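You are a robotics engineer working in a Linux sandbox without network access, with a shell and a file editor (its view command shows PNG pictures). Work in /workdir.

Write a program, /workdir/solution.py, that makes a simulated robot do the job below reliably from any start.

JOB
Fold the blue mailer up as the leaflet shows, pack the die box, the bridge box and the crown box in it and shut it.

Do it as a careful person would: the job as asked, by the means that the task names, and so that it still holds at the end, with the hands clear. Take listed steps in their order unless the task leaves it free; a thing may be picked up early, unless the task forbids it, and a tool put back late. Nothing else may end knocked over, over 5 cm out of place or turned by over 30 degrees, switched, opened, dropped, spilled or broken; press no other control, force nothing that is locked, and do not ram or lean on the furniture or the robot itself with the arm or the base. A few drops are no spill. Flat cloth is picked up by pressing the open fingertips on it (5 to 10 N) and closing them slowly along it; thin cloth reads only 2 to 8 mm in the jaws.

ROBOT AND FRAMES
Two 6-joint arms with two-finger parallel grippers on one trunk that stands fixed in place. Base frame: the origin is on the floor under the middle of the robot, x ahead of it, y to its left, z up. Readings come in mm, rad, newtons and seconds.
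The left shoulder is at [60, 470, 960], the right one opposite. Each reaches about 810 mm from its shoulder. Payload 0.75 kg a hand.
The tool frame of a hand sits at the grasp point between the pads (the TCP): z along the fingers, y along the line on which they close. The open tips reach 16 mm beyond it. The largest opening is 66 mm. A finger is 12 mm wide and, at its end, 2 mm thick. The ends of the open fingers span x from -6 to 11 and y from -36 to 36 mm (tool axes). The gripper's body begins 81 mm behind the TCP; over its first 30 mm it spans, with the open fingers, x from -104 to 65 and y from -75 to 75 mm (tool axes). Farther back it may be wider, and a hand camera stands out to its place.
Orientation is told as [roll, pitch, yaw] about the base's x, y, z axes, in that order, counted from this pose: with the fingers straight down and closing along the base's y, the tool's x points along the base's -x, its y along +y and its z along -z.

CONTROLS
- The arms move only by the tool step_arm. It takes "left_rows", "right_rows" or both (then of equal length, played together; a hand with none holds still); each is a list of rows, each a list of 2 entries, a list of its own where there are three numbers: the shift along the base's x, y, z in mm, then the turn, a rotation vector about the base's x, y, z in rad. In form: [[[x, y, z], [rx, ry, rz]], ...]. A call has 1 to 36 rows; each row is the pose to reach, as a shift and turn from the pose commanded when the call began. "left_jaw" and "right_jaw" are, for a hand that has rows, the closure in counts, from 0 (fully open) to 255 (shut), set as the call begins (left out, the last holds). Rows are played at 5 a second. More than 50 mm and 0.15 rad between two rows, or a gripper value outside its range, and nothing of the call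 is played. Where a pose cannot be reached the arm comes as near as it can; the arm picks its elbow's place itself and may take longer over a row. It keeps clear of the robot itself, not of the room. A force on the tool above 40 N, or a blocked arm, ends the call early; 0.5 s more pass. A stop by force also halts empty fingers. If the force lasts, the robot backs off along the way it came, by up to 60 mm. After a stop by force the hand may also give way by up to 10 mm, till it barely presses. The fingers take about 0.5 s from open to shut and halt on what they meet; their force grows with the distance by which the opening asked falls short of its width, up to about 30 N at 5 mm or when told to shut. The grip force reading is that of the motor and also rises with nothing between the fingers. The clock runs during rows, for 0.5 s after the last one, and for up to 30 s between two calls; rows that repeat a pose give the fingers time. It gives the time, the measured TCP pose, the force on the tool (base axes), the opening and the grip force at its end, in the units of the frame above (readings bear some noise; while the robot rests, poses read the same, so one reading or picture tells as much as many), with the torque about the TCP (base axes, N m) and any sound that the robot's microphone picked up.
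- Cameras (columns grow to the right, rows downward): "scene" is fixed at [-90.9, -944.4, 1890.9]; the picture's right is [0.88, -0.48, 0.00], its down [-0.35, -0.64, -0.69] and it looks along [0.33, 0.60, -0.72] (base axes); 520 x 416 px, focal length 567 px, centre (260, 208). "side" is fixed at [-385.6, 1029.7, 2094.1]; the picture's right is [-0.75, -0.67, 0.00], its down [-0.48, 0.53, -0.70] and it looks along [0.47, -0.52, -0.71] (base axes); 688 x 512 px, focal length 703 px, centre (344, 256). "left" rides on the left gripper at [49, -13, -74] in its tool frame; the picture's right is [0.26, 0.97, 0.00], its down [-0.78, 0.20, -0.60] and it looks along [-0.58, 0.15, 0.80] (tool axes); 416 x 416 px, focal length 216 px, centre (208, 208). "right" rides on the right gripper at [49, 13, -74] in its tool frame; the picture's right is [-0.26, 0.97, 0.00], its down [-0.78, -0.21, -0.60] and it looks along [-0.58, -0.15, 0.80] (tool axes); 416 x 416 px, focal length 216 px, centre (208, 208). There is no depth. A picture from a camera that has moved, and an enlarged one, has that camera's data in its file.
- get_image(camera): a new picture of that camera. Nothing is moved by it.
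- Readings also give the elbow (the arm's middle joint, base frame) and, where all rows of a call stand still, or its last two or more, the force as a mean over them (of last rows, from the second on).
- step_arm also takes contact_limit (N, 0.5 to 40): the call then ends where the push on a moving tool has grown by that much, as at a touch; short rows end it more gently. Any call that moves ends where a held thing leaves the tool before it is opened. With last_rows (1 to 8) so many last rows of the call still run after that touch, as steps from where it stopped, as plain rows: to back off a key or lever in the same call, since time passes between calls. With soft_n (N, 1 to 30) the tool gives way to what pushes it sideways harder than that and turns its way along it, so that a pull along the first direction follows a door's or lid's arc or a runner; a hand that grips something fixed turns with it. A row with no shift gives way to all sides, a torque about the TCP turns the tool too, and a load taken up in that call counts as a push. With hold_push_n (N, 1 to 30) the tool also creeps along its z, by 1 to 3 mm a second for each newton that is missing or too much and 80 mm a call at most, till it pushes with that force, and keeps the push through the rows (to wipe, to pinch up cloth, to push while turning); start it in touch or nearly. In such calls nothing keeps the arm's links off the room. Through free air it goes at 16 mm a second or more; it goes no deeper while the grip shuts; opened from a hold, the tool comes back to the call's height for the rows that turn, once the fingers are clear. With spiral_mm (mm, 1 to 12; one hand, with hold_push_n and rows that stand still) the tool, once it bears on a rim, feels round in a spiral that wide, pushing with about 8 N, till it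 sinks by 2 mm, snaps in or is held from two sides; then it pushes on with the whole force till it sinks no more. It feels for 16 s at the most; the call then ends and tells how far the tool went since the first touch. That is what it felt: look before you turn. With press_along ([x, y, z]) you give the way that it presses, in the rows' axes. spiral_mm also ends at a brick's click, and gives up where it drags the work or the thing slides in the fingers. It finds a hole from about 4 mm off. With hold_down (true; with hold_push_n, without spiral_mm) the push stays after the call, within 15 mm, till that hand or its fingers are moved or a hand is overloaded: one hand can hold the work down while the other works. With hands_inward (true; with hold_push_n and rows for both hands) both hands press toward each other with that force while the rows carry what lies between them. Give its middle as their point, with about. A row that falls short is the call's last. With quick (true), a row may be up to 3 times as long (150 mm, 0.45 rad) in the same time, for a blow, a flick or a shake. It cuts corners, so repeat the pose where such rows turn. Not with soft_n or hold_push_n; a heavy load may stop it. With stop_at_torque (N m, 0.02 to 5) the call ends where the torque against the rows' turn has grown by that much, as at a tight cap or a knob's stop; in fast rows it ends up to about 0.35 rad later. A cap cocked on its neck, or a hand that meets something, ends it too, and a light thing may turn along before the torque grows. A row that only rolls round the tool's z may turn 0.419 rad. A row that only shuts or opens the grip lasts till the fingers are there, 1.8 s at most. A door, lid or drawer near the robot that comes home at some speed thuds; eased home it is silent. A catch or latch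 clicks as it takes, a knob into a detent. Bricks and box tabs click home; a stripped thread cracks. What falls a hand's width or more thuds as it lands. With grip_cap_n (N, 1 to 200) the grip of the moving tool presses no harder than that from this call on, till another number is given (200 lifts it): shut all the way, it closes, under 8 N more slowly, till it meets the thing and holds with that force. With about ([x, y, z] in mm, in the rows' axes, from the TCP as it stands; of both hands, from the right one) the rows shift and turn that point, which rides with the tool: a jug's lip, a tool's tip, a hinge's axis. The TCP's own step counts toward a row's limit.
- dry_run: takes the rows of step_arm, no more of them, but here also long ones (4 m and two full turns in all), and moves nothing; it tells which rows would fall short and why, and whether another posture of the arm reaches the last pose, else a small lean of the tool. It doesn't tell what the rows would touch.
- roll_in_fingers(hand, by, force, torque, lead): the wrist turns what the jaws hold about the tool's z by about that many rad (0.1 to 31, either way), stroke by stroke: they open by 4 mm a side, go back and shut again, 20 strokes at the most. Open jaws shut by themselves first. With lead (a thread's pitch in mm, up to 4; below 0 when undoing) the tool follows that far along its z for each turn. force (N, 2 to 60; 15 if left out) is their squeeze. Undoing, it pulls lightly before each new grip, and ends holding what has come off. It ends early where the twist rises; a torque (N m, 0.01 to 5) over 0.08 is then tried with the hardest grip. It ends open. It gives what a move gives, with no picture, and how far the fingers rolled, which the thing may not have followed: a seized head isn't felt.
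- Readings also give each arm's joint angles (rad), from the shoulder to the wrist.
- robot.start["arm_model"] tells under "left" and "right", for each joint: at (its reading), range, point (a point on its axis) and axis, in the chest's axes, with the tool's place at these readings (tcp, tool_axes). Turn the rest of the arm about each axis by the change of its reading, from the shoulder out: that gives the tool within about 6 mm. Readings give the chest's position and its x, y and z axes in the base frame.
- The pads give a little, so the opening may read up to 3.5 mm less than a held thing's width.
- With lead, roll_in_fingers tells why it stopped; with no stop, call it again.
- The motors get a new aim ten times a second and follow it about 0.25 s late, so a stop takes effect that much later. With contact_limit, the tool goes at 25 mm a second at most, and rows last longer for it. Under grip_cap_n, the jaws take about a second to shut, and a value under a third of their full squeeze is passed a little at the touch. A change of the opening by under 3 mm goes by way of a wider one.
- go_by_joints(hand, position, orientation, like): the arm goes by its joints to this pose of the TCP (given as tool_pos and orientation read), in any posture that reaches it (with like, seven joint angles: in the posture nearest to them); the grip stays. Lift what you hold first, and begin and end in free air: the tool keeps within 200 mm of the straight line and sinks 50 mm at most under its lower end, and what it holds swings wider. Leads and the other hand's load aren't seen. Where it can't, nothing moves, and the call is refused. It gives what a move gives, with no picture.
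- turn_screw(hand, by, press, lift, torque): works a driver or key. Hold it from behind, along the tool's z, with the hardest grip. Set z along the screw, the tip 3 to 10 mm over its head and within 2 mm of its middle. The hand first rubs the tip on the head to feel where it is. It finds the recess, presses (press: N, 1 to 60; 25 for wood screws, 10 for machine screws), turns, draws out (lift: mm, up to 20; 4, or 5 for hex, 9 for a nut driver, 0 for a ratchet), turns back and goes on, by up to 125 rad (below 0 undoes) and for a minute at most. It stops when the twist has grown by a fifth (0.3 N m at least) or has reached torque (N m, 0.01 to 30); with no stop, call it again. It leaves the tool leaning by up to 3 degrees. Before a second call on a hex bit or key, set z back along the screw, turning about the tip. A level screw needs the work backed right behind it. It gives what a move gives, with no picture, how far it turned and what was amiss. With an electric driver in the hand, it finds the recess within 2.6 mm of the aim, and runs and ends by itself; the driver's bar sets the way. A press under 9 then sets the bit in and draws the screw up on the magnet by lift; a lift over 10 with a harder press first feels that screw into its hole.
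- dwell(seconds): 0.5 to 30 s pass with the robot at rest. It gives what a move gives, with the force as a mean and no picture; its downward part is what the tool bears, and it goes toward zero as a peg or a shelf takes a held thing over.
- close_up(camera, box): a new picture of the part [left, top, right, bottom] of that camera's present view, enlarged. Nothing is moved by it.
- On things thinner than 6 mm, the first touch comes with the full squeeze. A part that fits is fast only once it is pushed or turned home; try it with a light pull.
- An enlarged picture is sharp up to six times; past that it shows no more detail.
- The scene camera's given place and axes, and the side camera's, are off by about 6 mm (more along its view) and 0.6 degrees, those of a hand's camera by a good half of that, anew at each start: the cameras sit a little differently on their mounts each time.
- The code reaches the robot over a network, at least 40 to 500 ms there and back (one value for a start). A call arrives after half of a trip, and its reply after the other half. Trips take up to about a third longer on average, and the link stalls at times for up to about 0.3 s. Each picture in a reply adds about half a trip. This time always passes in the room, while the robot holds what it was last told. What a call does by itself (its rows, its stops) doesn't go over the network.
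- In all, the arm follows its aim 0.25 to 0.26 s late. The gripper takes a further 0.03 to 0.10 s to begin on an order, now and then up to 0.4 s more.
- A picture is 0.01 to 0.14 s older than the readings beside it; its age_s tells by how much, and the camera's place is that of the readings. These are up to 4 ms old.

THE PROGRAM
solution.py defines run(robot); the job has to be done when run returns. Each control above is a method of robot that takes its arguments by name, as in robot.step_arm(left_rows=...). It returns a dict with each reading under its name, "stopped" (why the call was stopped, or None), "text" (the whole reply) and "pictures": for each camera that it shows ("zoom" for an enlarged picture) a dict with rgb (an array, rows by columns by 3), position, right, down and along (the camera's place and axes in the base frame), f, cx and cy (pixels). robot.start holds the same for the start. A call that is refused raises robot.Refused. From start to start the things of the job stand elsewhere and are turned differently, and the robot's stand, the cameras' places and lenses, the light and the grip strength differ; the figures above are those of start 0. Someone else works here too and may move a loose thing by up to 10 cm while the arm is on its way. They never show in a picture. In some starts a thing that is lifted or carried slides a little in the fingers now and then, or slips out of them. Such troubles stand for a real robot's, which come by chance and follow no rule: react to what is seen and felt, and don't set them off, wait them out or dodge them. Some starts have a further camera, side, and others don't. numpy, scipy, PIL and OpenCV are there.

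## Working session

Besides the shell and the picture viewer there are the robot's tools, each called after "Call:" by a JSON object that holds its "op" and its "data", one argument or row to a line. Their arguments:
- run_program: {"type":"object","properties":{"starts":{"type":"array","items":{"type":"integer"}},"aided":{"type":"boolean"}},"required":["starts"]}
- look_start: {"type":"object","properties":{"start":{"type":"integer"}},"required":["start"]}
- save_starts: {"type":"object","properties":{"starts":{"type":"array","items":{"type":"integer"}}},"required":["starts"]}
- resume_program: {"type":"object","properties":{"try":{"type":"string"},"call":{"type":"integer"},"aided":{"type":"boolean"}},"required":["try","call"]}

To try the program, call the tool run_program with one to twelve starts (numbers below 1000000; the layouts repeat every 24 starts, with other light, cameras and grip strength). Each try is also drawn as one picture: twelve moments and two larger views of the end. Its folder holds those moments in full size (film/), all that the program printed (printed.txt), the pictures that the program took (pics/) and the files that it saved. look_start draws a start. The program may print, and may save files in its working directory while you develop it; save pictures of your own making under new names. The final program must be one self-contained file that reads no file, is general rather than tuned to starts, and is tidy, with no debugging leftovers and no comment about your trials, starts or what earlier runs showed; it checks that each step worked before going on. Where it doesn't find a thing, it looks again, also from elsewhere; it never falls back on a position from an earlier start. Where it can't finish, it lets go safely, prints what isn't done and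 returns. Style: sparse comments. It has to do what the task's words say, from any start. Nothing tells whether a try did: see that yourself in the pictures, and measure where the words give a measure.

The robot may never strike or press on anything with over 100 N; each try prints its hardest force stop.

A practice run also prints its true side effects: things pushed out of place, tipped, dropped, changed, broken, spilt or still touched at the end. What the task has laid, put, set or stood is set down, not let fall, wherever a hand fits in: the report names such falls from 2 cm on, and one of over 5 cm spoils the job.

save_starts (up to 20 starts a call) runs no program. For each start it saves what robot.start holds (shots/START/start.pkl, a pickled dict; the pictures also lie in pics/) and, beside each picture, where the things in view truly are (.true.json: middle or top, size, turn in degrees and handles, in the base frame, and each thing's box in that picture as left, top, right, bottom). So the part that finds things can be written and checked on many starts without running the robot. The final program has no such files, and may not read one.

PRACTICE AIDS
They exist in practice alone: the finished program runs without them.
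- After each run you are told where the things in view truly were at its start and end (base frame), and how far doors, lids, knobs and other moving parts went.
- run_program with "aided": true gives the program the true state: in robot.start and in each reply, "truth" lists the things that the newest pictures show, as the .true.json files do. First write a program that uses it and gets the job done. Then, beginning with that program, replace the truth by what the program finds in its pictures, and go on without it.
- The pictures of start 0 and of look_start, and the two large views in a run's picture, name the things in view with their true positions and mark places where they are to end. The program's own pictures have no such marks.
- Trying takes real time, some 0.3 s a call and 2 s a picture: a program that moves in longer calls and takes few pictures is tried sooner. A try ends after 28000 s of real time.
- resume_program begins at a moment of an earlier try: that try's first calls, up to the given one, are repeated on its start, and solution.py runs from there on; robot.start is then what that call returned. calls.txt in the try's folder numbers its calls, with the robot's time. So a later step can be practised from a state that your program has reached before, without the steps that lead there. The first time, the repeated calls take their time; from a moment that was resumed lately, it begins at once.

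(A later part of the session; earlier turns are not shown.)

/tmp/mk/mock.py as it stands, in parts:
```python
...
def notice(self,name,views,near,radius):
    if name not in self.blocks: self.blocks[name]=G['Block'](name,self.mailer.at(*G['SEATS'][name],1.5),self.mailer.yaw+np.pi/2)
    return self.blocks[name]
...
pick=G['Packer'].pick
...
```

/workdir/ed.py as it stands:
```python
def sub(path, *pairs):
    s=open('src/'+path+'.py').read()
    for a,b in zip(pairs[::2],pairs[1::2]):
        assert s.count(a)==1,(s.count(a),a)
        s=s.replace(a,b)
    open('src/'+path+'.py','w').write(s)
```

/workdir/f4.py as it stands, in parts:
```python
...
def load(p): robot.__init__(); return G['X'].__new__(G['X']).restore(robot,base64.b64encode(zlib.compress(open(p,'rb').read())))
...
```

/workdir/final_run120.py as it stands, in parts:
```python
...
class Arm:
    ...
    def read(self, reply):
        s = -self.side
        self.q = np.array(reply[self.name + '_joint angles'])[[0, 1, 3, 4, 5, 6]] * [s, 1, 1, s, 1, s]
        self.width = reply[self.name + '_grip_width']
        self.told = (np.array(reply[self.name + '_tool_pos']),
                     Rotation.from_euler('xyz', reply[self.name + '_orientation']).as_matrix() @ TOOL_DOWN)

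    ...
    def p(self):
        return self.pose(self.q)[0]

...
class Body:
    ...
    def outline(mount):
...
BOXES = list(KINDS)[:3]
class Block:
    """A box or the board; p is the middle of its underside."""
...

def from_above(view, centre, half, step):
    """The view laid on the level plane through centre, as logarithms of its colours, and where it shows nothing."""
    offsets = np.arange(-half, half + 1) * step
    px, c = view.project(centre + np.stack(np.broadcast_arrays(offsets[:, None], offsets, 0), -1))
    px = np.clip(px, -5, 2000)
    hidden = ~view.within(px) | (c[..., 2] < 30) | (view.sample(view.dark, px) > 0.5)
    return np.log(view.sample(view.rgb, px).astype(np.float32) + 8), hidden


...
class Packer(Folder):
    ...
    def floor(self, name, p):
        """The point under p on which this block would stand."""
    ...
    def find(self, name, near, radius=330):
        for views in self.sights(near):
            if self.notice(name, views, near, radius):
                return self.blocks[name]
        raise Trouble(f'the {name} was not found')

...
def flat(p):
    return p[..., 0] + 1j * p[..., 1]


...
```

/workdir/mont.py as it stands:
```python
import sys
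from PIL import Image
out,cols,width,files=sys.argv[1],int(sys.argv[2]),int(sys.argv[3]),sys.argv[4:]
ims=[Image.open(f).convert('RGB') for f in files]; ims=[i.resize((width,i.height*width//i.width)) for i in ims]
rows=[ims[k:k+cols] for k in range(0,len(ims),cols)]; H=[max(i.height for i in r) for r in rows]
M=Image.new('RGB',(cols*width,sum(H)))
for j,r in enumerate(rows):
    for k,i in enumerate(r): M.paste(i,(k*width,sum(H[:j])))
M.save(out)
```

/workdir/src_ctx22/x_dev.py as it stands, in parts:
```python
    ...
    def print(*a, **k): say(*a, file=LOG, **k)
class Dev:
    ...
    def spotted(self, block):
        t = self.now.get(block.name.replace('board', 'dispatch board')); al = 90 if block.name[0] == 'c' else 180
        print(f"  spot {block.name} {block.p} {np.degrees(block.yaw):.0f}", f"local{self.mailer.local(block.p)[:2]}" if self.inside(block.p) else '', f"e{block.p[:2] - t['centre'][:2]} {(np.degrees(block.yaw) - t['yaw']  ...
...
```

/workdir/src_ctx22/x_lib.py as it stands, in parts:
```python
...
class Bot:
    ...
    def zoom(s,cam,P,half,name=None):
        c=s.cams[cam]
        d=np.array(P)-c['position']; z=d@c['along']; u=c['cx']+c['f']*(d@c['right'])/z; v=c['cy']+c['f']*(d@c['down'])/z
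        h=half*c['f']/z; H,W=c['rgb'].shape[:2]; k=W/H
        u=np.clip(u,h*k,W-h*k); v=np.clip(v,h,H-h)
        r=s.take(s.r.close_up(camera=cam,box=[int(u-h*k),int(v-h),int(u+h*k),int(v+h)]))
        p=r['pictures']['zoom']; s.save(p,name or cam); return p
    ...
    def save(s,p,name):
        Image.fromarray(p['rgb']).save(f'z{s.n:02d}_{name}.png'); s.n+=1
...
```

```bash
cd /workdir; d=runs/120_start1200/pics; python mont.py m.png 3 520 $d/030_zoom.png $d/031_zoom.png $d/034_right.png $d/035_zoom.png $d/036_zoom.png $d/038_right.png; cat $d/034_right.json; cat shots/0/pics/*scene.true.json | head -60
```

```text
{"position": [395.6, -172.0, 1019.0], "right": [-0.4246, 0.9054, -0.0049], "down": [0.6455, 0.3065, 0.6996], "along": [0.6349, 0.2938, -0.7146], "f": 216.4, "cx": 208.0, "cy": 208.0, "age_s": 0.04}{"time_s": 0.0, "things": [{"name": "blue mailer", "centre": [394.0, 269.0, 741.0], "size": [176.0, 113.0, 3.0], "yaw": -79.0, "tilt": 0, "foot_top_z": [740.0, 743.0], "box": [174, 136, 239, 182]}, {"name": "die box", "centre": [529.0, -16.0, 755.0], "size": [50.0, 62.0, 20.0], "yaw": -60.0, "tilt": 0, "foot_top_z": [745.0, 765.0], "box": [279, 187, 305, 211]}, {"name": "blue mailer inside", "top": [398.0, 269.0, 743.0], "size": [132.0, 86.0], "yaw": -79.0}, {"name": "bridge box", "centre": [452.0, -51.0, 754.0], "size": [56.0, 38.0, 18.0], "yaw": -66.0, "tilt": 0, "foot_top_z": [745.0, 763.0], "box": [262, 207, 287, 228]}, {"name": "crown box", "centre": [379.0, -84.0, 754.0], "size": [40.0, 40.0, 18.0], "yaw": -72.0, "tilt": 0, "foot_top_z": [745.0, 763.0], "box": [246, 225, 267, 238]}, {"name": "blue mailer left outer wall", "centre": [371.0, 387.0, 741.0], "moves": "turns", "axis": [0.98, 0.19, 0.0], "pivot": [377.0, 355.0, 741.0], "now": -0.0, "shut_open":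 [90.0, 0.0], "box": [162, 126, 203, 151]}, {"name": "blue mailer left back ear", "centre": [459.0, 393.0, 741.0], "handles": [[452.0, 412.0, 741.0]], "moves": "turns", "axis": [0.98, 0.19, 0.0], "pivot": [466.0, 369.0, 741.0], "now": 0.0, "shut_open": [90.0, 0.0], "box": [197, 123, 220, 136]}, {"name": "blue mailer back wall", "centre": [482.0, 286.0, 741.0], "moves": "turns", "axis": [0.19, -0.98, 0.0], "pivot": [449.0, 279.0, 741.0], "now": -0.0, "shut_open": [90.0, 0.0], "box": [205, 129, 255, 165]}, {"name": "blue mailer left wall top", "centre": [364.0, 423.0, 741.0], "moves": "turns", "axis": [0.98, 0.19, 0.0], "pivot": [365.0, 419.0, 741.0], "now": 0.0, "shut_open": [90.0, 0.0], "box": [162, 126, 191, 140]}, {"name": "blue mailer left front ear", "centre": [287.0, 360.0, 741.0], "handles": [[287.0, 380.0, 741.0]], "moves": "turns", "axis": [0.98, 0.19, 0.0], "pivot": [290.0, 335.0, 741.0], "now": -0.0, "shut_open": [90.0, 0.0], "box": [152, 144, 173, 160]}, {"name": "blue mailer front wall", "centre": [307.0, 252.0, 741.0], "moves": "turns", "axis": [-0.19, 0.98, 0.0], "pivot": [339.0, 258.0, 741.0], "now": 0.0, "shut_open": [90.0, 0.0], "box": [156, 152, 207, 192]}, {"name": "blue mailer left inner wall", "centre": [357.0, 457.0, 741.0], "handles": [[353.0, 481.0, 741.0]], "moves": "turns", "axis": [0.98, 0.19, 0.0], "pivot": [364.0, 426.0, 741.0], "now": 0.0, "shut_open": [90.0, 0.0], "box": [152, 117, 190, 139]}, {"name": "blue mailer left lid wing", "centre": [548.0, 401.0, 741.0], "handles": [[555.0, 427.0, 741.0]], "moves": "turns", "axis": [0.98, 0.19, 0.0], "pivot": [551.0, 377.0, 741.0], "now": 0.0, "shut_open": [90.0, 0.0], "box": [221, 112, 247, 129]}, {"name": "blue mailer lid", "centre": [567.0, 302.0, 741.0], "moves": "turns", "axis": [0.19, -0.98,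 0.0], "pivot": [513.0, 292.0, 741.0], "now": -0.0, "shut_open": [90.0, 0.0], "box": [223, 117, 280, 155]}, {"name": "blue mailer right outer wall", "centre": [417.0, 150.0, 741.0], "moves": "turns", "axis": [-0.98, -0.19, 0.0], "pivot": [411.0, 182.0, 741.0], "now": -0.0, "shut_open": [90.0, 0.0], "box": [208, 166, 252, 195]}, {"name": "blue mailer right back ear", "centre": [501.0, 177.0, 741.0], "handles": [[501.0, 158.0, 741.0]], "moves": "turns", "axis": [-0.98, -0.19, 0.0], "pivot": [498.0, 202.0, 741.0], "now": 0.0, "shut_open": [90.0, 0.0], "box": [239, 156, 261, 174]}]}
```

View /workdir/m.png

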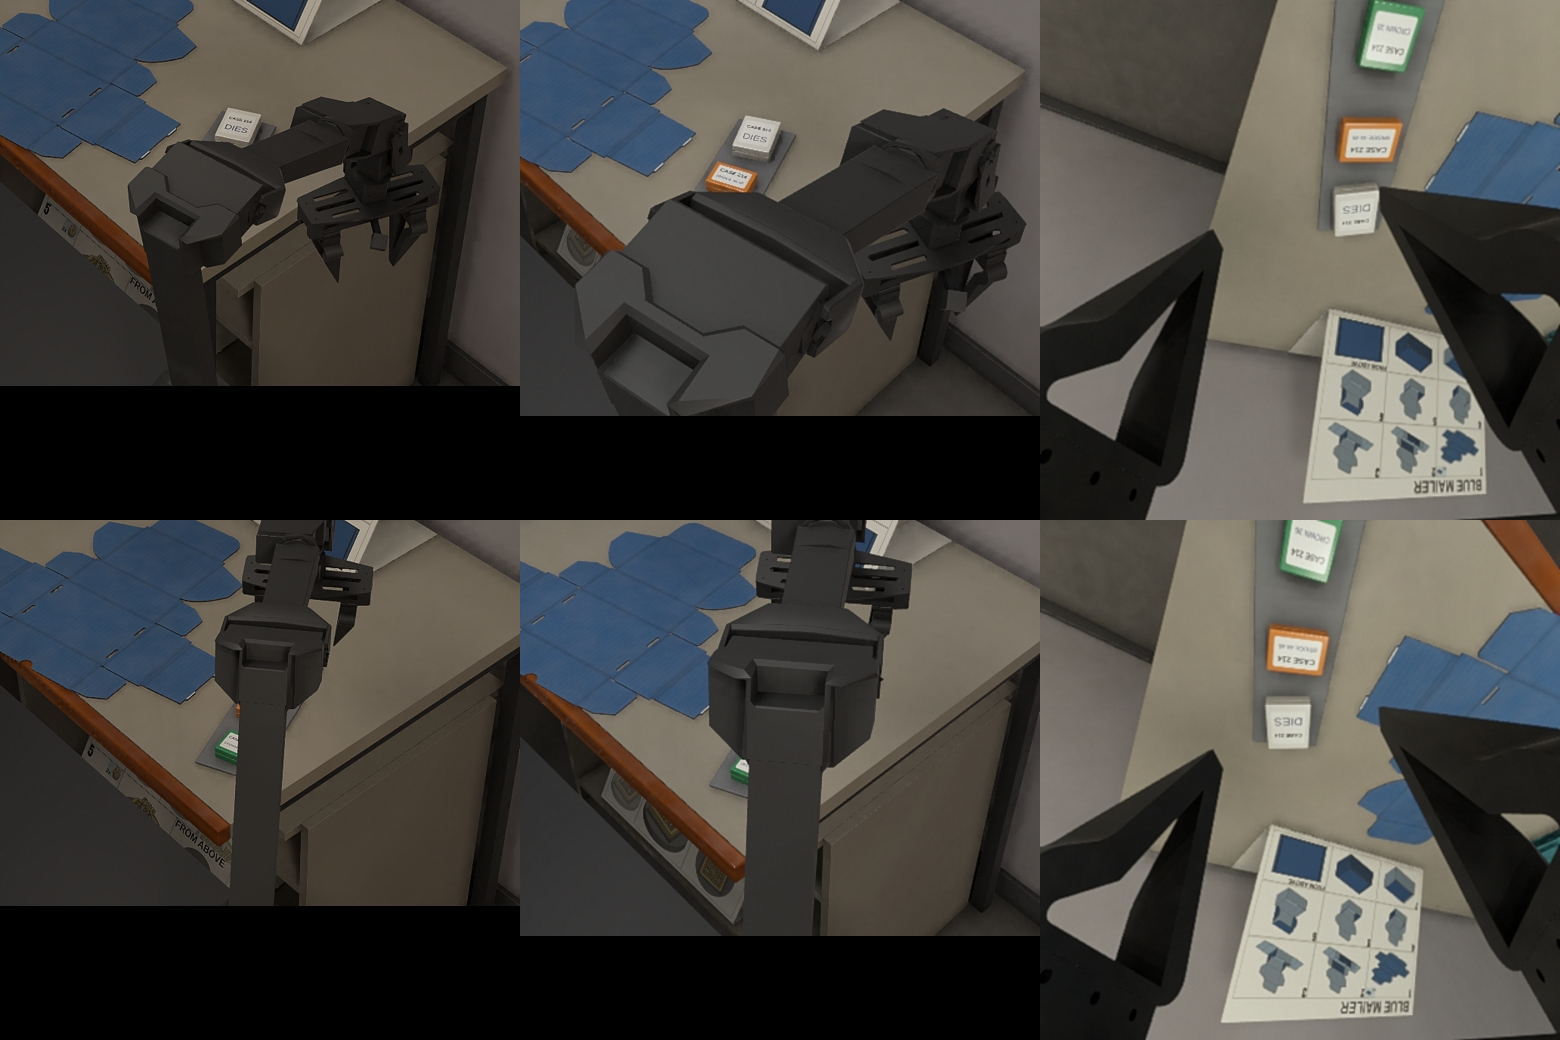

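```bash
cd /workdir; cat > t51.py <<'EOF'
import sys,json,glob,numpy as np
from PIL import Image
G={}; exec(open('final_run120.py').read(),G)
def V(p):
    d=json.load(open(p+'.json')); d['rgb']=np.array(Image.open(p+'.png').convert('RGB')); return G['View'](d)
d='runs/120_start1200/pics/'
def full(name,view,centre,radius):
    step=1.7
    _,rough=G['match'](name,view,centre,radius,step,np.radians(np.arange(0,180,7.5)))
    return G['match'](name,view,rough.p,3*step,step/3,rough.yaw+np.radians(np.arange(-5,5.1,0.7)))
if __name__=='__main__':
  for f in ['030_zoom','031_zoom','034_right','035_zoom','036_zoom','038_right','070_zoom','071_zoom','074_right','103_zoom','104_zoom','106_right']:
    v=V(d+f)
    out=[]
    for n in G['BOXES']:
        s,b=full(n,v,np.array([480,-110,745.]),330)
        out.append(f"{n[:5]} {s:.2f} {b.p[:2].round()} {np.degrees(b.yaw):.0f}")
    print(f,' | '.join(out))
EOF
python t51.py; grep -n "" runs/120_start1200/calls.txt | sed -n 28,45p | cut -c1-150
```

```text
030_zoom die b 0.98 [521.  -0.] 121 | bridg 0.39 [438.  65.] 10 | crown 0.47 [255. -97.] 168
031_zoom die b 0.97 [504. -16.] 120 | bridg 0.97 [428. -50.] 114 | crown 0.53 [247. -30.] 166
034_right die b 0.82 [530. -41.] 122 | bridg 0.95 [458. -73.] 115 | crown 0.90 [ 388. -104.] 109
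035_zoom die b 0.66 [635.  47.] 128 | bridg 0.38 [385.  55.] 10 | crown 0.52 [ 257. -163.] 3
036_zoom die b 0.47 [708.  77.] 127 | bridg 0.40 [371.  42.] 11 | crown 0.51 [ 247. -177.] 97
038_right die b 0.91 [534. -36.] 122 | bridg 0.97 [461. -69.] 114 | crown 0.73 [ 390. -100.] 104
070_zoom die b 0.55 [ 527. -171.] 162 | bridg 0.37 [573. 184.] 5 | crown 0.61 [ 428. -171.] 137
071_zoom die b 0.94 [515. -58.] 147 | bridg 0.39 [ 463. -124.] 136 | crown 0.54 [247. -34.] 163
074_right die b 0.67 [531. -89.] 148 | bridg 0.93 [ 488. -146.] 140 | crown 0.97 [ 440. -203.] 133
103_zoom die b 0.50 [ 437. -166.] 136 | bridg 0.38 [ 497. -132.] 127 | crown 0.82 [ 433. -181.] 124
104_zoom die b 0.96 [543. -92.] 135 | bridg 0.38 [372.  42.] 12 | crown 0.60 [248. -37.] 101
106_right die b 0.80 [ 566. -114.] 137 | bridg 0.98 [ 506. -165.] 130 | crown 0.98 [ 446. -213.] 121
28:28 39.3 s get_image
29:29 39.8 s close_up
30:30 40.0 s close_up
31:31 41.8 s step_arm
32:32 41.9 s get_image
33:33 44.8 s step_arm
34:34 45.0 s close_up
35:35 45.1 s close_up
36:36 45.3 s get_image
37:37 48.9 s step_arm
38:38 49.7 s step_arm
39:39 52.1 s step_arm
40:40 53.0 s step_arm
41:41 53.9 s step_arm
42:42 54.7 s step_arm
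43:43 55.7 s step_arm
44:44 57.0 s step_arm
45:45 57.9 s step_arm
```

```bash
cd /workdir; cat > t52.py <<'EOF'
from t51 import *
def board(view,centre,radius):
    step=3.5
    _,rough=G['match']('board',view,centre,radius,step,np.radians(np.arange(0,180,4)))
    return G['match']('board',view,rough.p,3*step,step/3,rough.yaw+np.radians(np.arange(-5,5.1,0.7)))
for f,c in [('030_zoom',(445,-35)),('031_zoom',(428,-50)),('034_right',(458,-73)),('035_zoom',(445,-35)),('036_zoom',(428,-50)),('038_right',(461,-69))]:
    for r in 40,60:
        s,b=board(V(d+f),np.array([*c,740.]),r)
        print(f,r,round(s,2),(b.p[:2]-c).round(),np.degrees(b.yaw).round())
import glob
for s in range(24):
    T={}
    for f in glob.glob(f'shots/{s}/pics/*.true.json'):
        for t in json.load(open(f))['things']:
            T[t['name']]=t
    if s==0: print([k for k in T if 'mailer' not in k])
    P=np.array([T[n]['centre'][:2] for n in G['BOXES'] if n in T])
    print(s,P.mean(0).round(),[(k,T[k].get('centre'),T[k].get('yaw')) for k in T if 'mailer' not in k and 'box' not in k], [T[n]['yaw'] for n in G['BOXES'] if n in T], np.round(P-P.mean(0)).tolist())
EOF
python t52.py
```

```text
030_zoom 40 0.42 [-17.  12.] 10.0
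030_zoom 60 0.42 [-17.  12.] 10.0
031_zoom 40 0.35 [-4. -0.] 113.0
031_zoom 60 0.41 [52. 24.] 113.0
034_right 40 0.49 [-11.  -7.] 115.0
034_right 60 0.53 [-51. -25.] 115.0
035_zoom 40 0.56 [12. 18.] 131.0
035_zoom 60 0.56 [12. 18.] 131.0
036_zoom 40 0.34 [15. 22.] 39.0
036_zoom 60 0.32 [54. 11.] 72.0
038_right 40 0.51 [-10.  -5.] 114.0
038_right 60 0.53 [-53. -25.] 114.0
['die box', 'bridge box', 'crown box']
0 [453. -50.] [] [-60.0, -66.0, -72.0] [[76.0, 34.0], [-1.0, -1.0], [-74.0, -34.0]]
1 [ 541. -116.] [] [163.0, 157.0, 151.0] [[-32.0, -77.0], [1.0, 2.0], [32.0, 76.0]]
2 [ 461. -192.] [] [-118.0, -124.0, -130.0] [[69.0, -46.0], [-1.0, 1.0], [-68.0, 45.0]]
3 [527. -56.] [] [-102.0, -108.0, -114.0] [[79.0, -25.0], [-2.0, 1.0], [-78.0, 25.0]]
4 [ 460. -173.] [('dispatch board', [463.0, -171.0, 742.0], -59.0)] [-53.0, -59.0, -65.0] [[71.0, 43.0], [-2.0, -1.0], [-70.0, -43.0]]
5 [ 557. -166.] [] [-50.0, -56.0, -62.0] [[69.0, 47.0], [-1.0, -1.0], [-67.0, -46.0]]
6 [ 615. -102.] [] [41.0, 34.0, 28.0] [[-47.0, 69.0], [1.0, -1.0], [46.0, -67.0]]
7 [510. -76.] [('dispatch board', [513.0, -77.0, 742.0], -99.0)] [-93.0, -99.0, -105.0] [[82.0, -13.0], [-2.0, 0.0], [-81.0, 12.0]]
8 [ 512. -272.] [] [-56.0, -63.0, -69.0] [[74.0, 38.0], [-1.0, -1.0], [-72.0, -38.0]]
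9 [ 453. -192.] [] [-58.0, -64.0, -70.0] [[75.0, 37.0], [-1.0, -1.0], [-73.0, -36.0]]
10 [ 568. -208.] [('dispatch board', [565.0, -209.0, 742.0], 106.0)] [112.0, 106.0, 100.0] [[-80.0, -23.0], [2.0, 1.0], [79.0, 23.0]]
11 [ 518. -207.] [] [-76.0, -83.0, -89.0] [[83.0, 11.0], [-2.0, -0.0], [-81.0, -10.0]]
12 [ 535. -197.] [('dispatch board', [539.0, -198.0, 742.0], -104.0)] [-98.0, -104.0, -110.0] [[81.0, -20.0], [-1.0, 0.0], [-79.0, 19.0]]
13 [ 554. -118.] [('dispatch board', [553.0, -114.0, 742.0], 14.0)] [20.0, 14.0, 8.0] [[-20.0, 81.0], [1.0, -1.0], [20.0, -79.0]]
14 [ 476. -128.] [('dispatch board', [473.0, -127.0, 742.0], 82.0)] [88.0, 81.0, 75.0] [[-83.0, 12.0], [2.0, -0.0], [81.0, -11.0]]
15 [ 368. -139.] [('dispatch board', [365.0, -138.0, 742.0], 79.0)] [85.0, 79.0, 73.0] [[-82.0, 16.0], [2.0, -0.0], [80.0, -15.0]]
16 [ 562. -182.] [('dispatch board', [565.0, -182.0, 742.0], -96.0)] [-90.0, -96.0, -102.0] [[83.0, -8.0], [-2.0, 0.0], [-82.0, 8.0]]
17 [ 522. -156.] [] [96.0, 90.0, 84.0] [[-83.0, -1.0], [2.0, 0.0], [82.0, 1.0]]
18 [ 424. -188.] [('dispatch board', [421.0, -188.0, 742.0], 85.0)] [91.0, 84.0, 78.0] [[-83.0, 7.0], [2.0, 0.0], [82.0, -8.0]]
19 [442. -43.] [('dispatch board', [444.0, -45.0, 742.0], -122.0)] [-116.0, -123.0, -129.0] [[70.0, -45.0], [-2.0, 1.0], [-69.0, 44.0]]
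20 [ 410. -140.] [('dispatch board', [413.0, -138.0, 742.0], -69.0)] [-63.0, -69.0, -75.0] [[78.0, 30.0], [-2.0, -0.0], [-76.0, -29.0]]
21 [532. -16.] [] [-171.0, -178.0, 176.0] [[4.0, -83.0], [0.0, 2.0], [-4.0, 82.0]]
22 [ 504. -183.] [] [-87.0, -94.0, -100.0] [[83.0, -5.0], [-2.0, 0.0], [-82.0, 5.0]]
23 [ 412. -152.] [('dispatch board', [409.0, -151.0, 742.0], 81.0)] [87.0, 80.0, 74.0] [[-82.0, 14.0], [1.0, -0.0], [80.0, -13.0]]
```

```bash
cd /workdir; tail -12 runs/120_start1215/printed.txt; ls runs/120_start1215/pics/*.png | sed 's/.*\///' | sort -n | tail -42 | tr '\n' ' '; F=$(ls runs/120_start1215/pics/*right.png | sed 's/.*\///' | sort -n | tail -20 | awk 'NR%3==1' | head -6 | sed 's/^/runs\/120_start1215\/pics\//'); echo $F; python mont.py m.png 3 416 $F
```

```text
let go of the mailer
shut the lid
press the lid home
push the board back
could not push the board back: the board was not found
push the board back
could not push the board back: the board was not found
push the board back
push the board back
push the board back
push the board back
the mailer is folded, packed and shut
676_right.png 678_right.png 680_right.png 682_right.png 684_zoom.png 685_zoom.png 686_left.png 703_zoom.png 704_zoom.png 706_right.png 709_right.png 711_right.png 713_right.png 715_right.png 717_right.png 719_right.png 721_right.png 723_right.png 725_right.png 727_zoom.png 728_zoom.png 729_left.png 749_zoom.png 750_zoom.png 753_zoom.png 754_zoom.png 755_left.png 770_zoom.png 771_zoom.png 773_zoom.png 774_zoom.png 775_left.png 791_zoom.png 792_zoom.png 794_zoom.png 795_zoom.png 796_left.png 813_zoom.png 814_zoom.png 816_zoom.png 817_zoom.png 818_left.png runs/120_start1215/pics/663_right.png runs/120_start1215/pics/670_right.png runs/120_start1215/pics/676_right.png runs/120_start1215/pics/682_right.png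 runs/120_start1215/pics/711_right.png runs/120_start1215/pics/717_right.png
```

View /workdir/m.png

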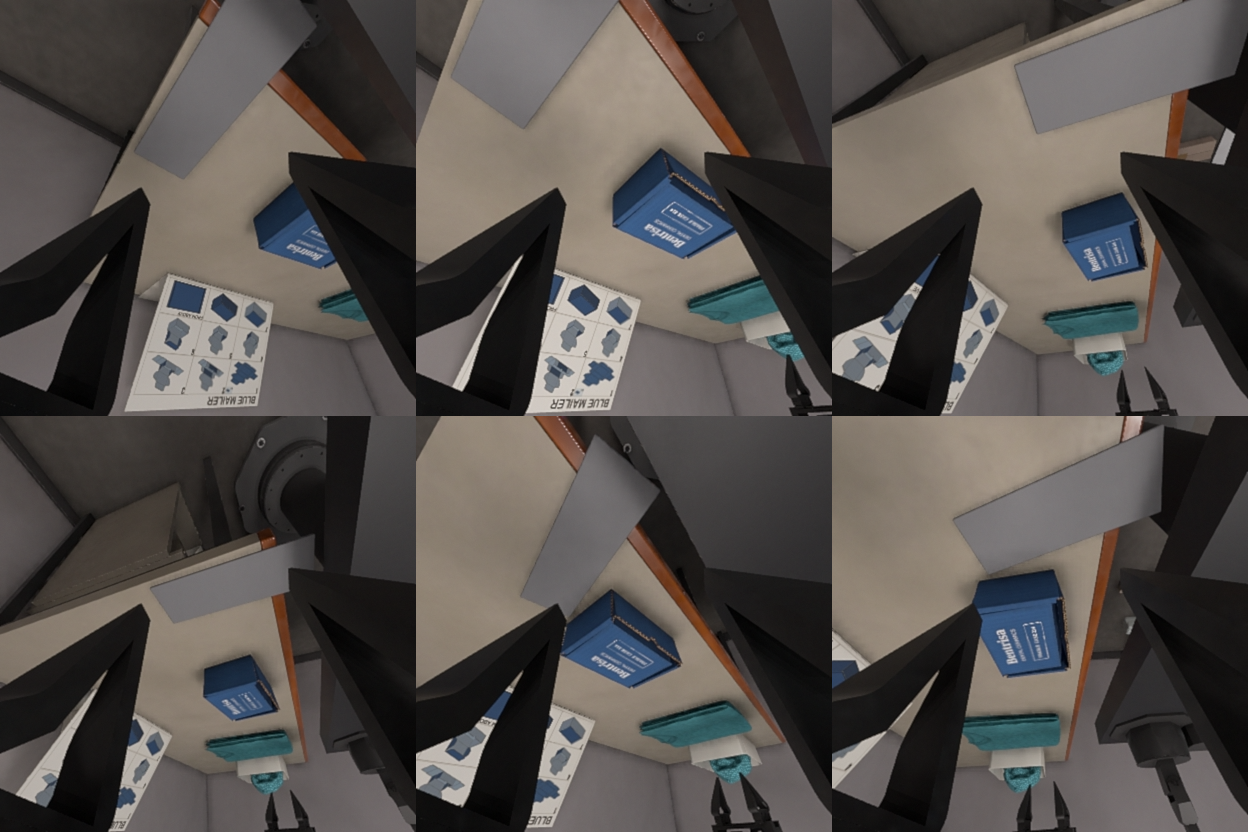

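```bash
cd /workdir; cat > t53.py <<'EOF'
from t51 import *
import os,re
from multiprocessing import Pool
old=G['KINDS']['board']
def slate(r,g,b):
    tone=cv2.GaussianBlur((b-2*r)/0.15,(0,0),0.5)
    middle=slice(len(tone)//2-MID,len(tone)//2+MID+1)
    return -np.abs(tone-np.percentile(tone[middle,middle],70))
def slate2(r,g,b):
    tone=(b-2*r)/0.15
    middle=slice(len(tone)*3//8,len(tone)*5//8)
    return -np.abs(tone-np.percentile(tone[middle,middle],70))
import cv2
cv2.setNumThreads(1)
def board(view,centre,radius,new):
    G['KINDS']['board']=(*old[:2],slate2) if new else old
    step=3.5
    _,rough=G['match']('board',view,centre,radius,step,np.radians(np.arange(0,180,4)))
    return G['match']('board',view,rough.p,3*step,step/3,rough.yaw+np.radians(np.arange(-5,5.1,0.7)))
def one(f):
    rng=np.random.default_rng(len(f)+int(re.findall(r'(\d+)_',f)[-1]))
    v=V(f[:-4])
    s,b=board(v,np.array([430,-170,740.]),220,False)
    c=b.p+np.r_[rng.uniform(-25,25,2),0]
    s2,b2=board(v,c,55,True)
    return f"{f[9:]} old {s:.2f} {b.p[:2].round()} {np.degrees(b.yaw):.0f} new {s2:.2f} {(b2.p-b.p)[:2].round()} {np.degrees(b2.yaw-b.yaw):.0f}"
if __name__=='__main__':
    fs=[]
    for r in sorted(glob.glob('runs/120_start*')):
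        if 'push the board back' not in open(r+'/printed.txt').read(): continue
        P=sorted(glob.glob(r+'/pics/*.png'),key=lambda p:int(os.path.basename(p).split('_')[0]))
        P=[p for p in P if 'left' not in p]
        fs+=P[-44:-14:2] if '1215' in r else P[-5:-2]
    with Pool(os.cpu_count()) as p:
        print('\n'.join(p.map(one,fs)))
EOF
time python t53.py
```

```text
start1203/pics/744_zoom.png old 0.65 [ 337. -241.] 105 new 0.56 [-0.  5.] -5
start1203/pics/769_zoom.png old 0.96 [520. -95.] 89 new 0.92 [1. 1.] 0
start1203/pics/770_zoom.png old 0.56 [520. -75.] 88 new 0.63 [ 4. -3.] -1
start1213/pics/850_zoom.png old 0.45 [324.  13.] 93 new 0.34 [ 21. -42.] 3
start1213/pics/866_zoom.png old 0.46 [565.  -7.] 138 new 0.36 [-14. -27.] -6
start1213/pics/867_zoom.png old 0.74 [ 553. -139.] 10 new 0.64 [1. 4.] -0
start1214/pics/686_zoom.png old 0.54 [552. -30.] 139 new 0.50 [-0. -1.] 1
start1214/pics/703_zoom.png old 0.78 [ 477. -144.] 92 new 0.95 [ 1. -4.] 0
start1214/pics/704_zoom.png old 0.95 [ 478. -144.] 92 new 0.94 [ 1. -0.] 0
start1215/pics/660_zoom.png old 0.52 [ 298. -177.] 90 new 0.47 [1. 2.] -2
start1215/pics/663_right.png old 0.51 [395.  47.] 102 new 0.50 [-16.  -2.] -9
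start1215/pics/668_right.png old 0.51 [378.  33.] 86 new 0.50 [-45.   2.] -3
start1215/pics/672_right.png old 0.47 [ 494. -329.] 95 new 0.47 [-4.  4.] 5
start1215/pics/676_right.png old 0.39 [354.  38.] 117 new 0.45 [15. 42.] -30
start1215/pics/680_right.png old 0.36 [368.  27.] 86 new 0.41 [ 0. 46.] 8
start1215/pics/684_zoom.png old 0.41 [ 299. -177.] 89 new 0.44 [-0.  3.] -1
start1215/pics/703_zoom.png old 0.53 [308. -60.] 109 new 0.45 [-3. -2.] -2
start1215/pics/706_right.png old 0.43 [376.  32.] -1 new 0.58 [-8. 38.] 96
start1215/pics/711_right.png old 0.47 [436.   2.] 85 new 0.49 [24. 69.] -81
start1215/pics/715_right.png old 0.42 [426.  31.] 158 new 0.42 [-1. -0.] -1
start1215/pics/719_right.png old 0.46 [303. -37.] 101 new 0.43 [1. 1.] -1
start1215/pics/723_right.png old 0.29 [365. -79.] -0 new 0.31 [-22. -21.] 160
start1215/pics/727_zoom.png old 0.49 [306. -61.] 109 new 0.46 [ 1. -1.] -3
start1215/pics/749_zoom.png old 0.55 [ 317. -152.] 86 new 0.52 [42. -2.] 0
real	0m2.819s
user	0m4.912s
sys	0m0.105s
```

```bash
cd /workdir; cat > t54.py <<'EOF'
from t53 import *
r='runs/120_start1215'
P=sorted(glob.glob(r+'/pics/*.png'),key=lambda p:int(os.path.basename(p).split('_')[0]))
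def slate3(r,g,b):
    middle=slice(len(r)*3//8,len(r)*5//8)
    tone=(b-r)
    own=tone[middle,middle]>np.percentile(tone[middle,middle],60)
    r,g,b=(c-np.median(c[middle,middle][own]) for c in (r,g,b))
    return -np.hypot(b-r,g/2)/0.1
def slate4(r,g,b):
    return (b-r+np.minimum(0,g-np.percentile(g,80)+0.5))/0.1
def bd(view,centre,fn):
    G['KINDS']['board']=(*old[:2],fn)
    step=3.5
    _,rough=G['match']('board',view,centre,70,step,np.radians(np.arange(0,180,4)))
    return G['match']('board',view,rough.p,3*step,step/3,rough.yaw+np.radians(np.arange(-5,5.1,0.7)))
ims=[]
for f in P:
    n=int(os.path.basename(f).split('_')[0])
    if n<660 or n>750 or 'left' in f: continue
    c=np.array([305,-170,740.] if n<700 else [310,-65,740.] if n<740 else [317,-150,740.])
    v=V(f[:-4]); out=[]
    for fn in old[2],slate2,slate3,slate4:
        s,b=bd(v,c,fn); out.append(f"{s:.2f} {b.p[:2].round()} {np.degrees(b.yaw):.0f}")
    print(f[-14:],' | '.join(out))
    if n in(660,663,668,682,703,706,711,717):
        col,h=G['from_above'](v,c+5*G['UP'],100,2)
        t=old[2](*col.transpose(2,0,1)); t=np.clip((t-np.median(t[90:110,90:110]))*25+128,0,255)
        ims.append(np.vstack([np.exp(col)-8,np.repeat(t[...,None],3,2)]).astype(np.uint8))
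Image.fromarray(np.hstack(ims)).save('m.png')
EOF
python t54.py
```

```text
s/660_zoom.png 0.52 [ 299. -177.] 90 | 0.48 [ 363. -177.] 89 | 0.48 [ 362. -175.] 89 | 0.48 [ 362. -175.] 89
s/661_zoom.png 0.51 [ 293. -175.] 89 | 0.52 [ 310. -181.] 89 | 0.58 [ 310. -182.] 89 | 0.59 [ 310. -182.] 89
/663_right.png 0.44 [ 290. -172.] 84 | 0.59 [ 294. -172.] 82 | 0.58 [ 292. -169.] 81 | 0.66 [ 292. -169.] 80
/665_right.png 0.47 [ 295. -153.] 78 | 0.45 [ 295. -153.] 78 | 0.49 [ 293. -156.] 81 | 0.51 [ 293. -156.] 82
/668_right.png 0.51 [ 286. -187.] 83 | 0.48 [ 288. -186.] 81 | 0.46 [ 287. -183.] 81 | 0.49 [ 307. -188.] 81
/670_right.png 0.43 [ 283. -171.] 83 | 0.39 [ 284. -171.] 83 | 0.38 [ 280. -172.] 83 | 0.41 [ 280. -172.] 83
/672_right.png 0.67 [ 299. -169.] 83 | 0.93 [ 304. -169.] 81 | 0.90 [ 304. -169.] 81 | 0.91 [ 303. -168.] 81
/674_right.png 0.35 [ 271. -164.] 78 | 0.87 [ 291. -170.] 82 | 0.89 [ 290. -168.] 81 | 0.94 [ 290. -170.] 81
/676_right.png 0.39 [ 292. -156.] 83 | 0.63 [ 295. -155.] 81 | 0.59 [ 292. -154.] 81 | 0.65 [ 292. -154.] 81
/678_right.png 0.59 [ 284. -183.] 81 | 0.82 [ 288. -187.] 81 | 0.82 [ 287. -183.] 83 | 0.86 [ 287. -184.] 83
/680_right.png 0.29 [ 288. -126.] 57 | 0.33 [ 308. -247.] 153 | 0.28 [ 259. -168.] 81 | 0.31 [ 261. -167.] 60
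/682_right.png 0.40 [ 246. -161.] 84 | 0.75 [ 302. -167.] 81 | 0.76 [ 300. -166.] 81 | 0.81 [ 300. -166.] 80
s/684_zoom.png 0.41 [ 299. -177.] 89 | 0.44 [ 299. -175.] 88 | 0.42 [ 298. -175.] 88 | 0.41 [ 298. -175.] 88
s/685_zoom.png 0.27 [ 349. -180.] 52 | 0.51 [ 284. -180.] 88 | 0.64 [ 291. -182.] 89 | 0.67 [ 289. -181.] 89
s/703_zoom.png 0.53 [309. -61.] 109 | 0.46 [305. -62.] 106 | 0.49 [307. -60.] 108 | 0.51 [307. -60.] 108
s/704_zoom.png 0.37 [351. -24.] 81 | 0.12 [330. -51.] 106 | 0.40 [350.  -9.] 88 | 0.58 [310. -58.] 108
/706_right.png 0.42 [304. -55.] 103 | 0.53 [305. -54.] 100 | 0.54 [302. -53.] 101 | 0.52 [301. -54.] 101
/709_right.png 0.36 [308. -42.] 105 | 0.32 [309. -48.] 118 | 0.31 [307. -48.] 119 | 0.36 [307. -43.] 106
/711_right.png 0.54 [297. -67.] 97 | 0.76 [302. -68.] 101 | 0.74 [302. -66.] 101 | 0.76 [302. -66.] 101
/713_right.png 0.47 [292. -51.] 102 | 0.47 [295. -52.] 99 | 0.45 [292. -53.] 100 | 0.46 [291. -53.] 101
/715_right.png 0.52 [309. -54.] 102 | 0.83 [314. -54.] 99 | 0.88 [314. -51.] 100 | 0.90 [313. -53.] 101
/717_right.png 0.36 [265. -63.] 103 | 0.85 [300. -53.] 101 | 0.91 [300. -53.] 101 | 0.93 [300. -53.] 101
/719_right.png 0.46 [304. -38.] 102 | 0.42 [304. -36.] 100 | 0.48 [301. -36.] 101 | 0.50 [301. -37.] 101
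/721_right.png 0.35 [247. -78.] 88 | 0.82 [299. -69.] 99 | 0.87 [298. -68.] 102 | 0.94 [298. -68.] 101
/723_right.png 0.29 [365. -79.] 1 | 0.31 [ 343. -101.] 160 | 0.32 [343. -99.] 162 | 0.31 [290. -53.] 102
/725_right.png 0.34 [264. -63.] 103 | 0.70 [312. -52.] 100 | 0.82 [310. -51.] 101 | 0.86 [310. -51.] 101
s/727_zoom.png 0.49 [306. -61.] 109 | 0.46 [307. -61.] 106 | 0.50 [306. -59.] 107 | 0.50 [306. -59.] 107
s/728_zoom.png 0.35 [350. -23.] 81 | 0.62 [271. -74.] 109 | 0.40 [350. -10.] 89 | 0.53 [310. -58.] 108
s/749_zoom.png 0.55 [ 317. -152.] 86 | 0.52 [ 359. -154.] 86 | 0.53 [ 359. -153.] 86 | 0.53 [ 359. -153.] 86
s/750_zoom.png 0.34 [ 301. -151.] 86 | 0.97 [ 311. -156.] 87 | 0.93 [ 311. -156.] 87 | 0.93 [ 311. -156.] 87
```

View /workdir/m.png

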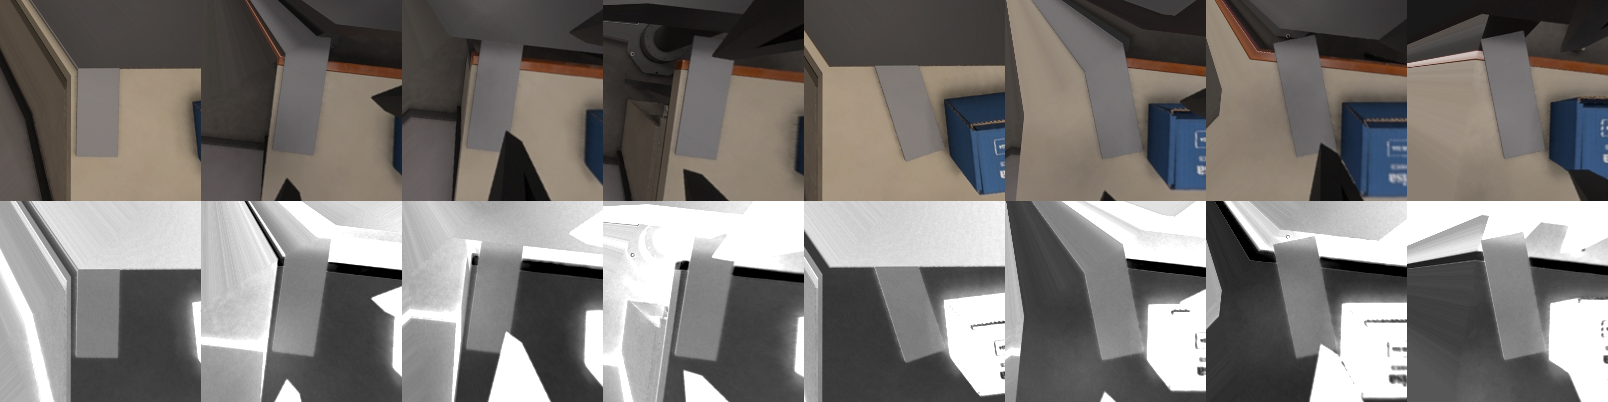

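```bash
cd /workdir; cat > t55.py <<'EOF'
from t53 import *
def slate4(r,g,b):
    return (b-r+np.minimum(0,g-np.percentile(g,80)+0.5))/0.1
def slate5(r,g,b):
    return (b-r-0.6*np.abs(g-np.percentile(g,80)+0.45))/0.1
def bd(view,centre,fn,rad=60):
    G['KINDS']['board']=(*old[:2],fn)
    step=3.5
    _,rough=G['match']('board',view,centre,rad,step,np.radians(np.arange(0,180,4)))
    return G['match']('board',view,rough.p,3*step,step/3,rough.yaw+np.radians(np.arange(-5,5.1,0.7)))
def home(s):
    T={}
    for f in glob.glob(f'shots/{s%24}/pics/*.true.json'):
        for t in json.load(open(f))['things']: T[t['name']]=t
    return np.r_[np.mean([T[n]['centre'][:2] for n in G['BOXES']],0),740],T['bridge box']['yaw']%180
def one(f):
    c,y=home(int(re.findall(r'start(\d+)',f)[0]))
    v=V(f[:-4]); out=[]; S=[]
    for fn in old[2],slate4,slate5:
        s,b=bd(v,c,fn); out.append(f"{s:.2f} {(b.p-c)[:2].round()} {(np.degrees(b.yaw)-y+90)%180-90:.0f}"); S.append(s)
    return f[5:].replace('pics/','')+' '+' | '.join(out) if max(S)>0.52 else ''
if __name__=='__main__':
    fs=[]
    for r in sorted(glob.glob('runs/120_start*')+glob.glob('runs/11[89]_start*')):
        if not os.path.exists(r+'/printed.txt') or 'push the board back' not in open(r+'/printed.txt').read(): continue
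        P=sorted(glob.glob(r+'/pics/*zoom.png'),key=lambda p:int(os.path.basename(p).split('_')[0]))
        fs+=P[-4:]
    with Pool(os.cpu_count()) as p:
        print('\n'.join(filter(None,p.map(one,fs))))
EOF
python t55.py
```

```text
118_start43/1115_zoom.png 0.39 [ -2. -13.] 38 | 0.56 [-18. -30.] -50 | 0.51 [-31.  35.] -52
118_start48/870_zoom.png 0.95 [4. 5.] 7 | 0.90 [2. 6.] 7 | 0.95 [3. 4.] 7
118_start48/871_zoom.png 0.74 [-1. 42.] 7 | 0.58 [-1. 39.] 7 | 0.72 [-0. 40.] 7
118_start48/873_zoom.png 0.95 [3. 4.] 7 | 0.91 [2. 6.] 7 | 0.96 [3. 4.] 7
118_start48/874_zoom.png 0.41 [-9. 63.] -7 | 0.46 [-6. 41.] 1 | 0.57 [-0. 45.] 2
119_start91/989_zoom.png 0.93 [ 4. -9.] 15 | 0.91 [ 4. -9.] 15 | 0.95 [ 4. -9.] 15
119_start91/992_zoom.png 0.93 [ 4. -9.] 15 | 0.91 [ 4. -9.] 15 | 0.95 [ 4. -9.] 15
119_start93/1008_zoom.png 0.91 [  6. -16.] -9 | 0.93 [  6. -13.] -9 | 0.93 [  6. -15.] -9
119_start93/1009_zoom.png 0.96 [  2. -21.] -9 | 0.92 [  4. -19.] -9 | 0.96 [  3. -20.] -9
119_start93/1011_zoom.png 0.89 [  6. -16.] -9 | 0.93 [  6. -13.] -9 | 0.92 [  6. -15.] -9
119_start93/1012_zoom.png 0.96 [  2. -20.] -9 | 0.92 [  3. -19.] -9 | 0.96 [  3. -20.] -9
120_start1203/769_zoom.png 0.96 [ -7. -38.] 17 | 0.92 [ -5. -37.] 17 | 0.97 [ -6. -38.] 17
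120_start1203/770_zoom.png 0.56 [ -6. -18.] 16 | 0.61 [ -8. -22.] 17 | 0.63 [ -8. -22.] 17
120_start1203/772_zoom.png 0.80 [ -6. -38.] 18 | 0.78 [ -5. -37.] 17 | 0.81 [ -6. -37.] 18
120_start1203/773_zoom.png 0.61 [ -8. -18.] 15 | 0.68 [ -4. -22.] 17 | 0.75 [ -2. -22.] 17
120_start1213/867_zoom.png 0.74 [ -0. -20.] -4 | 0.66 [  0. -18.] -6 | 0.73 [  0. -18.] -5
120_start1213/869_zoom.png 0.61 [-6.  6.] -5 | 0.41 [-9. -1.] -4 | 0.57 [-9.  2.] -3
120_start1213/870_zoom.png 0.64 [  1. -20.] -3 | 0.52 [ -1. -18.] -5 | 0.59 [ -1. -18.] -6
120_start1214/703_zoom.png 0.77 [  2. -16.] 11 | 0.93 [  3. -20.] 11 | 0.97 [  2. -20.] 11
120_start1214/704_zoom.png 0.95 [  3. -16.] 11 | 0.91 [  3. -15.] 10 | 0.96 [  3. -16.] 11
120_start1214/706_zoom.png 0.63 [  2. -12.] 10 | 0.48 [-32.  19.] -71 | 0.48 [-33.  19.] -68
120_start1214/707_zoom.png 0.54 [  3. -14.] 12 | 0.55 [  5. -15.] 12 | 0.56 [  4. -14.] 12
120_start1215/813_zoom.png 0.60 [-33. -18.] 1 | 0.48 [ -9. -20.] 2 | 0.55 [-34. -17.] 1
120_start1215/814_zoom.png 0.62 [-41. -15.] 1 | 0.92 [-35. -20.] 1 | 0.88 [-36. -21.] 1
120_start1215/816_zoom.png 0.52 [-29. -17.] 0 | 0.50 [-30. -16.] 1 | 0.52 [-29. -17.] 0
120_start1215/817_zoom.png 0.47 [61.  4.] -59 | 0.80 [-37. -21.] 0 | 0.61 [-35. -18.] 1
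```

```bash
cd /workdir; cat > t56.py <<'EOF'
from t55 import *
r='runs/120_start1215'
P=sorted(glob.glob(r+'/pics/*.png'),key=lambda p:int(os.path.basename(p).split('_')[0]))
def slate6(r,g,b):
    return (b-r-0.7*np.abs(g-np.percentile(g,80)+0.55))/0.1
for f in P:
    n=int(os.path.basename(f).split('_')[0])
    if n<660 or n>750 or 'left' in f: continue
    c=np.array([305,-170,740.] if n<700 else [310,-65,740.] if n<740 else [317,-150,740.])
    v=V(f[:-4]); out=[]
    for fn in slate4,slate5,slate6:
        s,b=bd(v,c,fn,70); out.append(f"{s:.2f} {b.p[:2].round()} {np.degrees(b.yaw):.0f}")
    print(f[-14:],' | '.join(out))
EOF
python t56.py | awk 'NR%3!=0'
```

```text
s/660_zoom.png 0.48 [ 362. -175.] 89 | 0.50 [ 299. -177.] 89 | 0.50 [ 299. -177.] 89
s/661_zoom.png 0.59 [ 310. -182.] 89 | 0.50 [ 290. -176.] 90 | 0.50 [ 293. -176.] 89
/665_right.png 0.51 [ 293. -156.] 82 | 0.52 [ 294. -156.] 81 | 0.52 [ 295. -155.] 81
/668_right.png 0.49 [ 307. -188.] 81 | 0.52 [ 288. -185.] 80 | 0.52 [ 288. -185.] 80
/672_right.png 0.91 [ 303. -168.] 81 | 0.95 [ 304. -169.] 81 | 0.95 [ 304. -169.] 81
/674_right.png 0.94 [ 290. -170.] 81 | 0.97 [ 290. -170.] 81 | 0.95 [ 290. -170.] 81
/678_right.png 0.86 [ 287. -184.] 83 | 0.90 [ 288. -185.] 83 | 0.90 [ 287. -184.] 83
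/680_right.png 0.31 [ 261. -167.] 60 | 0.31 [ 281. -170.] 85 | 0.30 [ 281. -170.] 85
s/684_zoom.png 0.41 [ 298. -175.] 88 | 0.42 [ 299. -176.] 89 | 0.42 [ 300. -177.] 89
s/685_zoom.png 0.67 [ 289. -181.] 89 | 0.62 [ 291. -177.] 89 | 0.62 [ 291. -177.] 89
s/704_zoom.png 0.58 [310. -58.] 108 | 0.57 [298. -62.] 111 | 0.53 [298. -62.] 110
/706_right.png 0.52 [301. -54.] 101 | 0.48 [303. -53.] 102 | 0.47 [303. -53.] 102
/711_right.png 0.76 [302. -66.] 101 | 0.79 [302. -66.] 101 | 0.79 [302. -66.] 101
/713_right.png 0.46 [291. -53.] 101 | 0.49 [291. -52.] 101 | 0.48 [292. -50.] 101
/717_right.png 0.93 [300. -53.] 101 | 0.95 [300. -53.] 101 | 0.91 [300. -53.] 101
/719_right.png 0.50 [301. -37.] 101 | 0.53 [304. -36.] 101 | 0.51 [304. -36.] 101
/723_right.png 0.31 [290. -53.] 102 | 0.34 [290. -51.] 102 | 0.34 [290. -51.] 102
/725_right.png 0.86 [310. -51.] 101 | 0.86 [311. -52.] 101 | 0.81 [310. -52.] 101
s/728_zoom.png 0.53 [310. -58.] 108 | 0.54 [297. -61.] 111 | 0.50 [296. -61.] 109
s/749_zoom.png 0.53 [ 359. -153.] 86 | 0.54 [ 316. -152.] 86 | 0.55 [ 315. -152.] 86
```

```bash
cd /workdir; python - <<'EOF'
from ed import sub
sub('boxes', "lambda r, g, b: (b - 2 * r) / 0.15),", "lambda r, g, b: (b - r - 0.6 * np.abs(g - np.percentile(g, 80) + 0.45)) / 0.1),",
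    "(0.55 if name == 'board' else 0.72)", "(0.6 if name == 'board' else 0.72)")
sub('task', """            for name in set(BOXES) - set(self.blocks):
                self.notice(name, views, centre, 330)
""", """            for name in BOXES:
                if box := self.notice(name, seen, centre, 330):
                    self.notice(name, views, box.p, 20)
""",
"""        middle = np.mean([block.p for block in self.blocks.values()], 0)
        self.notice('board', seen, middle, 40) or self.find('board', middle, 60)
""", """        self.find_board()
""")
sub('board', """    def follow_board(self, radius):
        \"\"\"Finds the board by the boxes on it, if it can: over the table's edge its outline is lost against the floor.\"\"\"
""", """    def find_board(self):
        \"\"\"The boxes hide the board's ends, so while they stand in an even row, that row tells where it lies.\"\"\"
        places = np.array([self.blocks[name].p for name in BOXES])
        middle = self.floor('board', places.mean(0))
        inner, one, other = sorted(flat(places - middle), key=abs)
        if abs(inner) < 10 and abs(one - other) < 200:
            self.blocks['board'] = Block('board', middle, np.angle(one - other) + np.pi / 2)
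            self.spotted(self.blocks['board'])
        else:
            self.find('board', middle, 50)

    def follow_board(self, radius):
        \"\"\"Finds the board by the boxes on it, or else by its outline.\"\"\"
""")
sub('pack', """        box, grasp, seat = self.pick(arm, name)
        moved = None
""", """        try:
            box, grasp, seat = self.pick(arm, name)
        except NoWay:
            self.find(name, self.blocks[name].p)
            raise
        moved = None
""")
EOF
grep -n "def spotted" -A14 src/x_dev.py; grep -n "board" mock.py | head -30; python - <<'EOF'
import json,glob,numpy as np
for s in range(24):
    T={}
    for f in glob.glob(f'/workdir/shots/{s}/pics/*.true.json'):
        for t in json.load(open(f))['things']: T[t['name']]=t
    if 'dispatch board' in T:
        P=np.array([T[n]['centre'][:2] for n in ('die box','bridge box','crown box')]); d=P[0]-P[2]; d/=np.linalg.norm(d)
        o=np.array(T['dispatch board']['centre'][:2])-P.mean(0)
        print(s,round(o@d,1),round(o[0]*d[1]-o[1]*d[0],1),T['dispatch board']['size'],end='; ')
EOF
```

```text
150:    def spotted(self, block):
151-        t = self.now.get(block.name.replace('board', 'dispatch board')); al = 90 if block.name[0] == 'c' else 180
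152-        print(f"  spot {block.name} {block.p} {np.degrees(block.yaw):.0f}", f"local{self.mailer.local(block.p)[:2]}" if self.inside(block.p) else '', f"e{block.p[:2] - t['centre'][:2]} {(np.degrees(block.yaw) - t['yaw'] + al / 2) % al - al / 2:.0f} z{t['centre'][2]} tilt{t['tilt']}" if t else '')
153-    def steps(self, n=99, until=None):
154-        for _ in range(n):
155-            step = self.next_step()
156-            if not step or until and until in step[0]: break
157-            self.advance(*step)
84:G['Dev'].notice=notice; G['Dev'].follow_board=lambda *a:None; G['Dev'].hand_view=G['Dev'].fixed_view=lambda *a:None
4 4.1 -0.3 [85.0, 240.0, 5.0]; 7 3.4 0.2 [85.0, 240.0, 5.0]; 10 3.6 -0.4 [85.0, 240.0, 5.0]; 12 3.7 -0.2 [85.0, 240.0, 5.0]; 13 3.9 -0.4 [85.0, 240.0, 5.0]; 14 3.1 0.2 [85.0, 240.0, 5.0]; 15 3.1 0.1 [85.0, 240.0, 5.0]; 16 3.3 -0.3 [85.0, 240.0, 5.0]; 18 3.3 0.0 [85.0, 240.0, 5.0]; 19 3.0 0.4 [85.0, 240.0, 5.0]; 20 3.4 -0.5 [85.0, 240.0, 5.0]; 23 2.7 0.2 [85.0, 240.0, 5.0]; 
```

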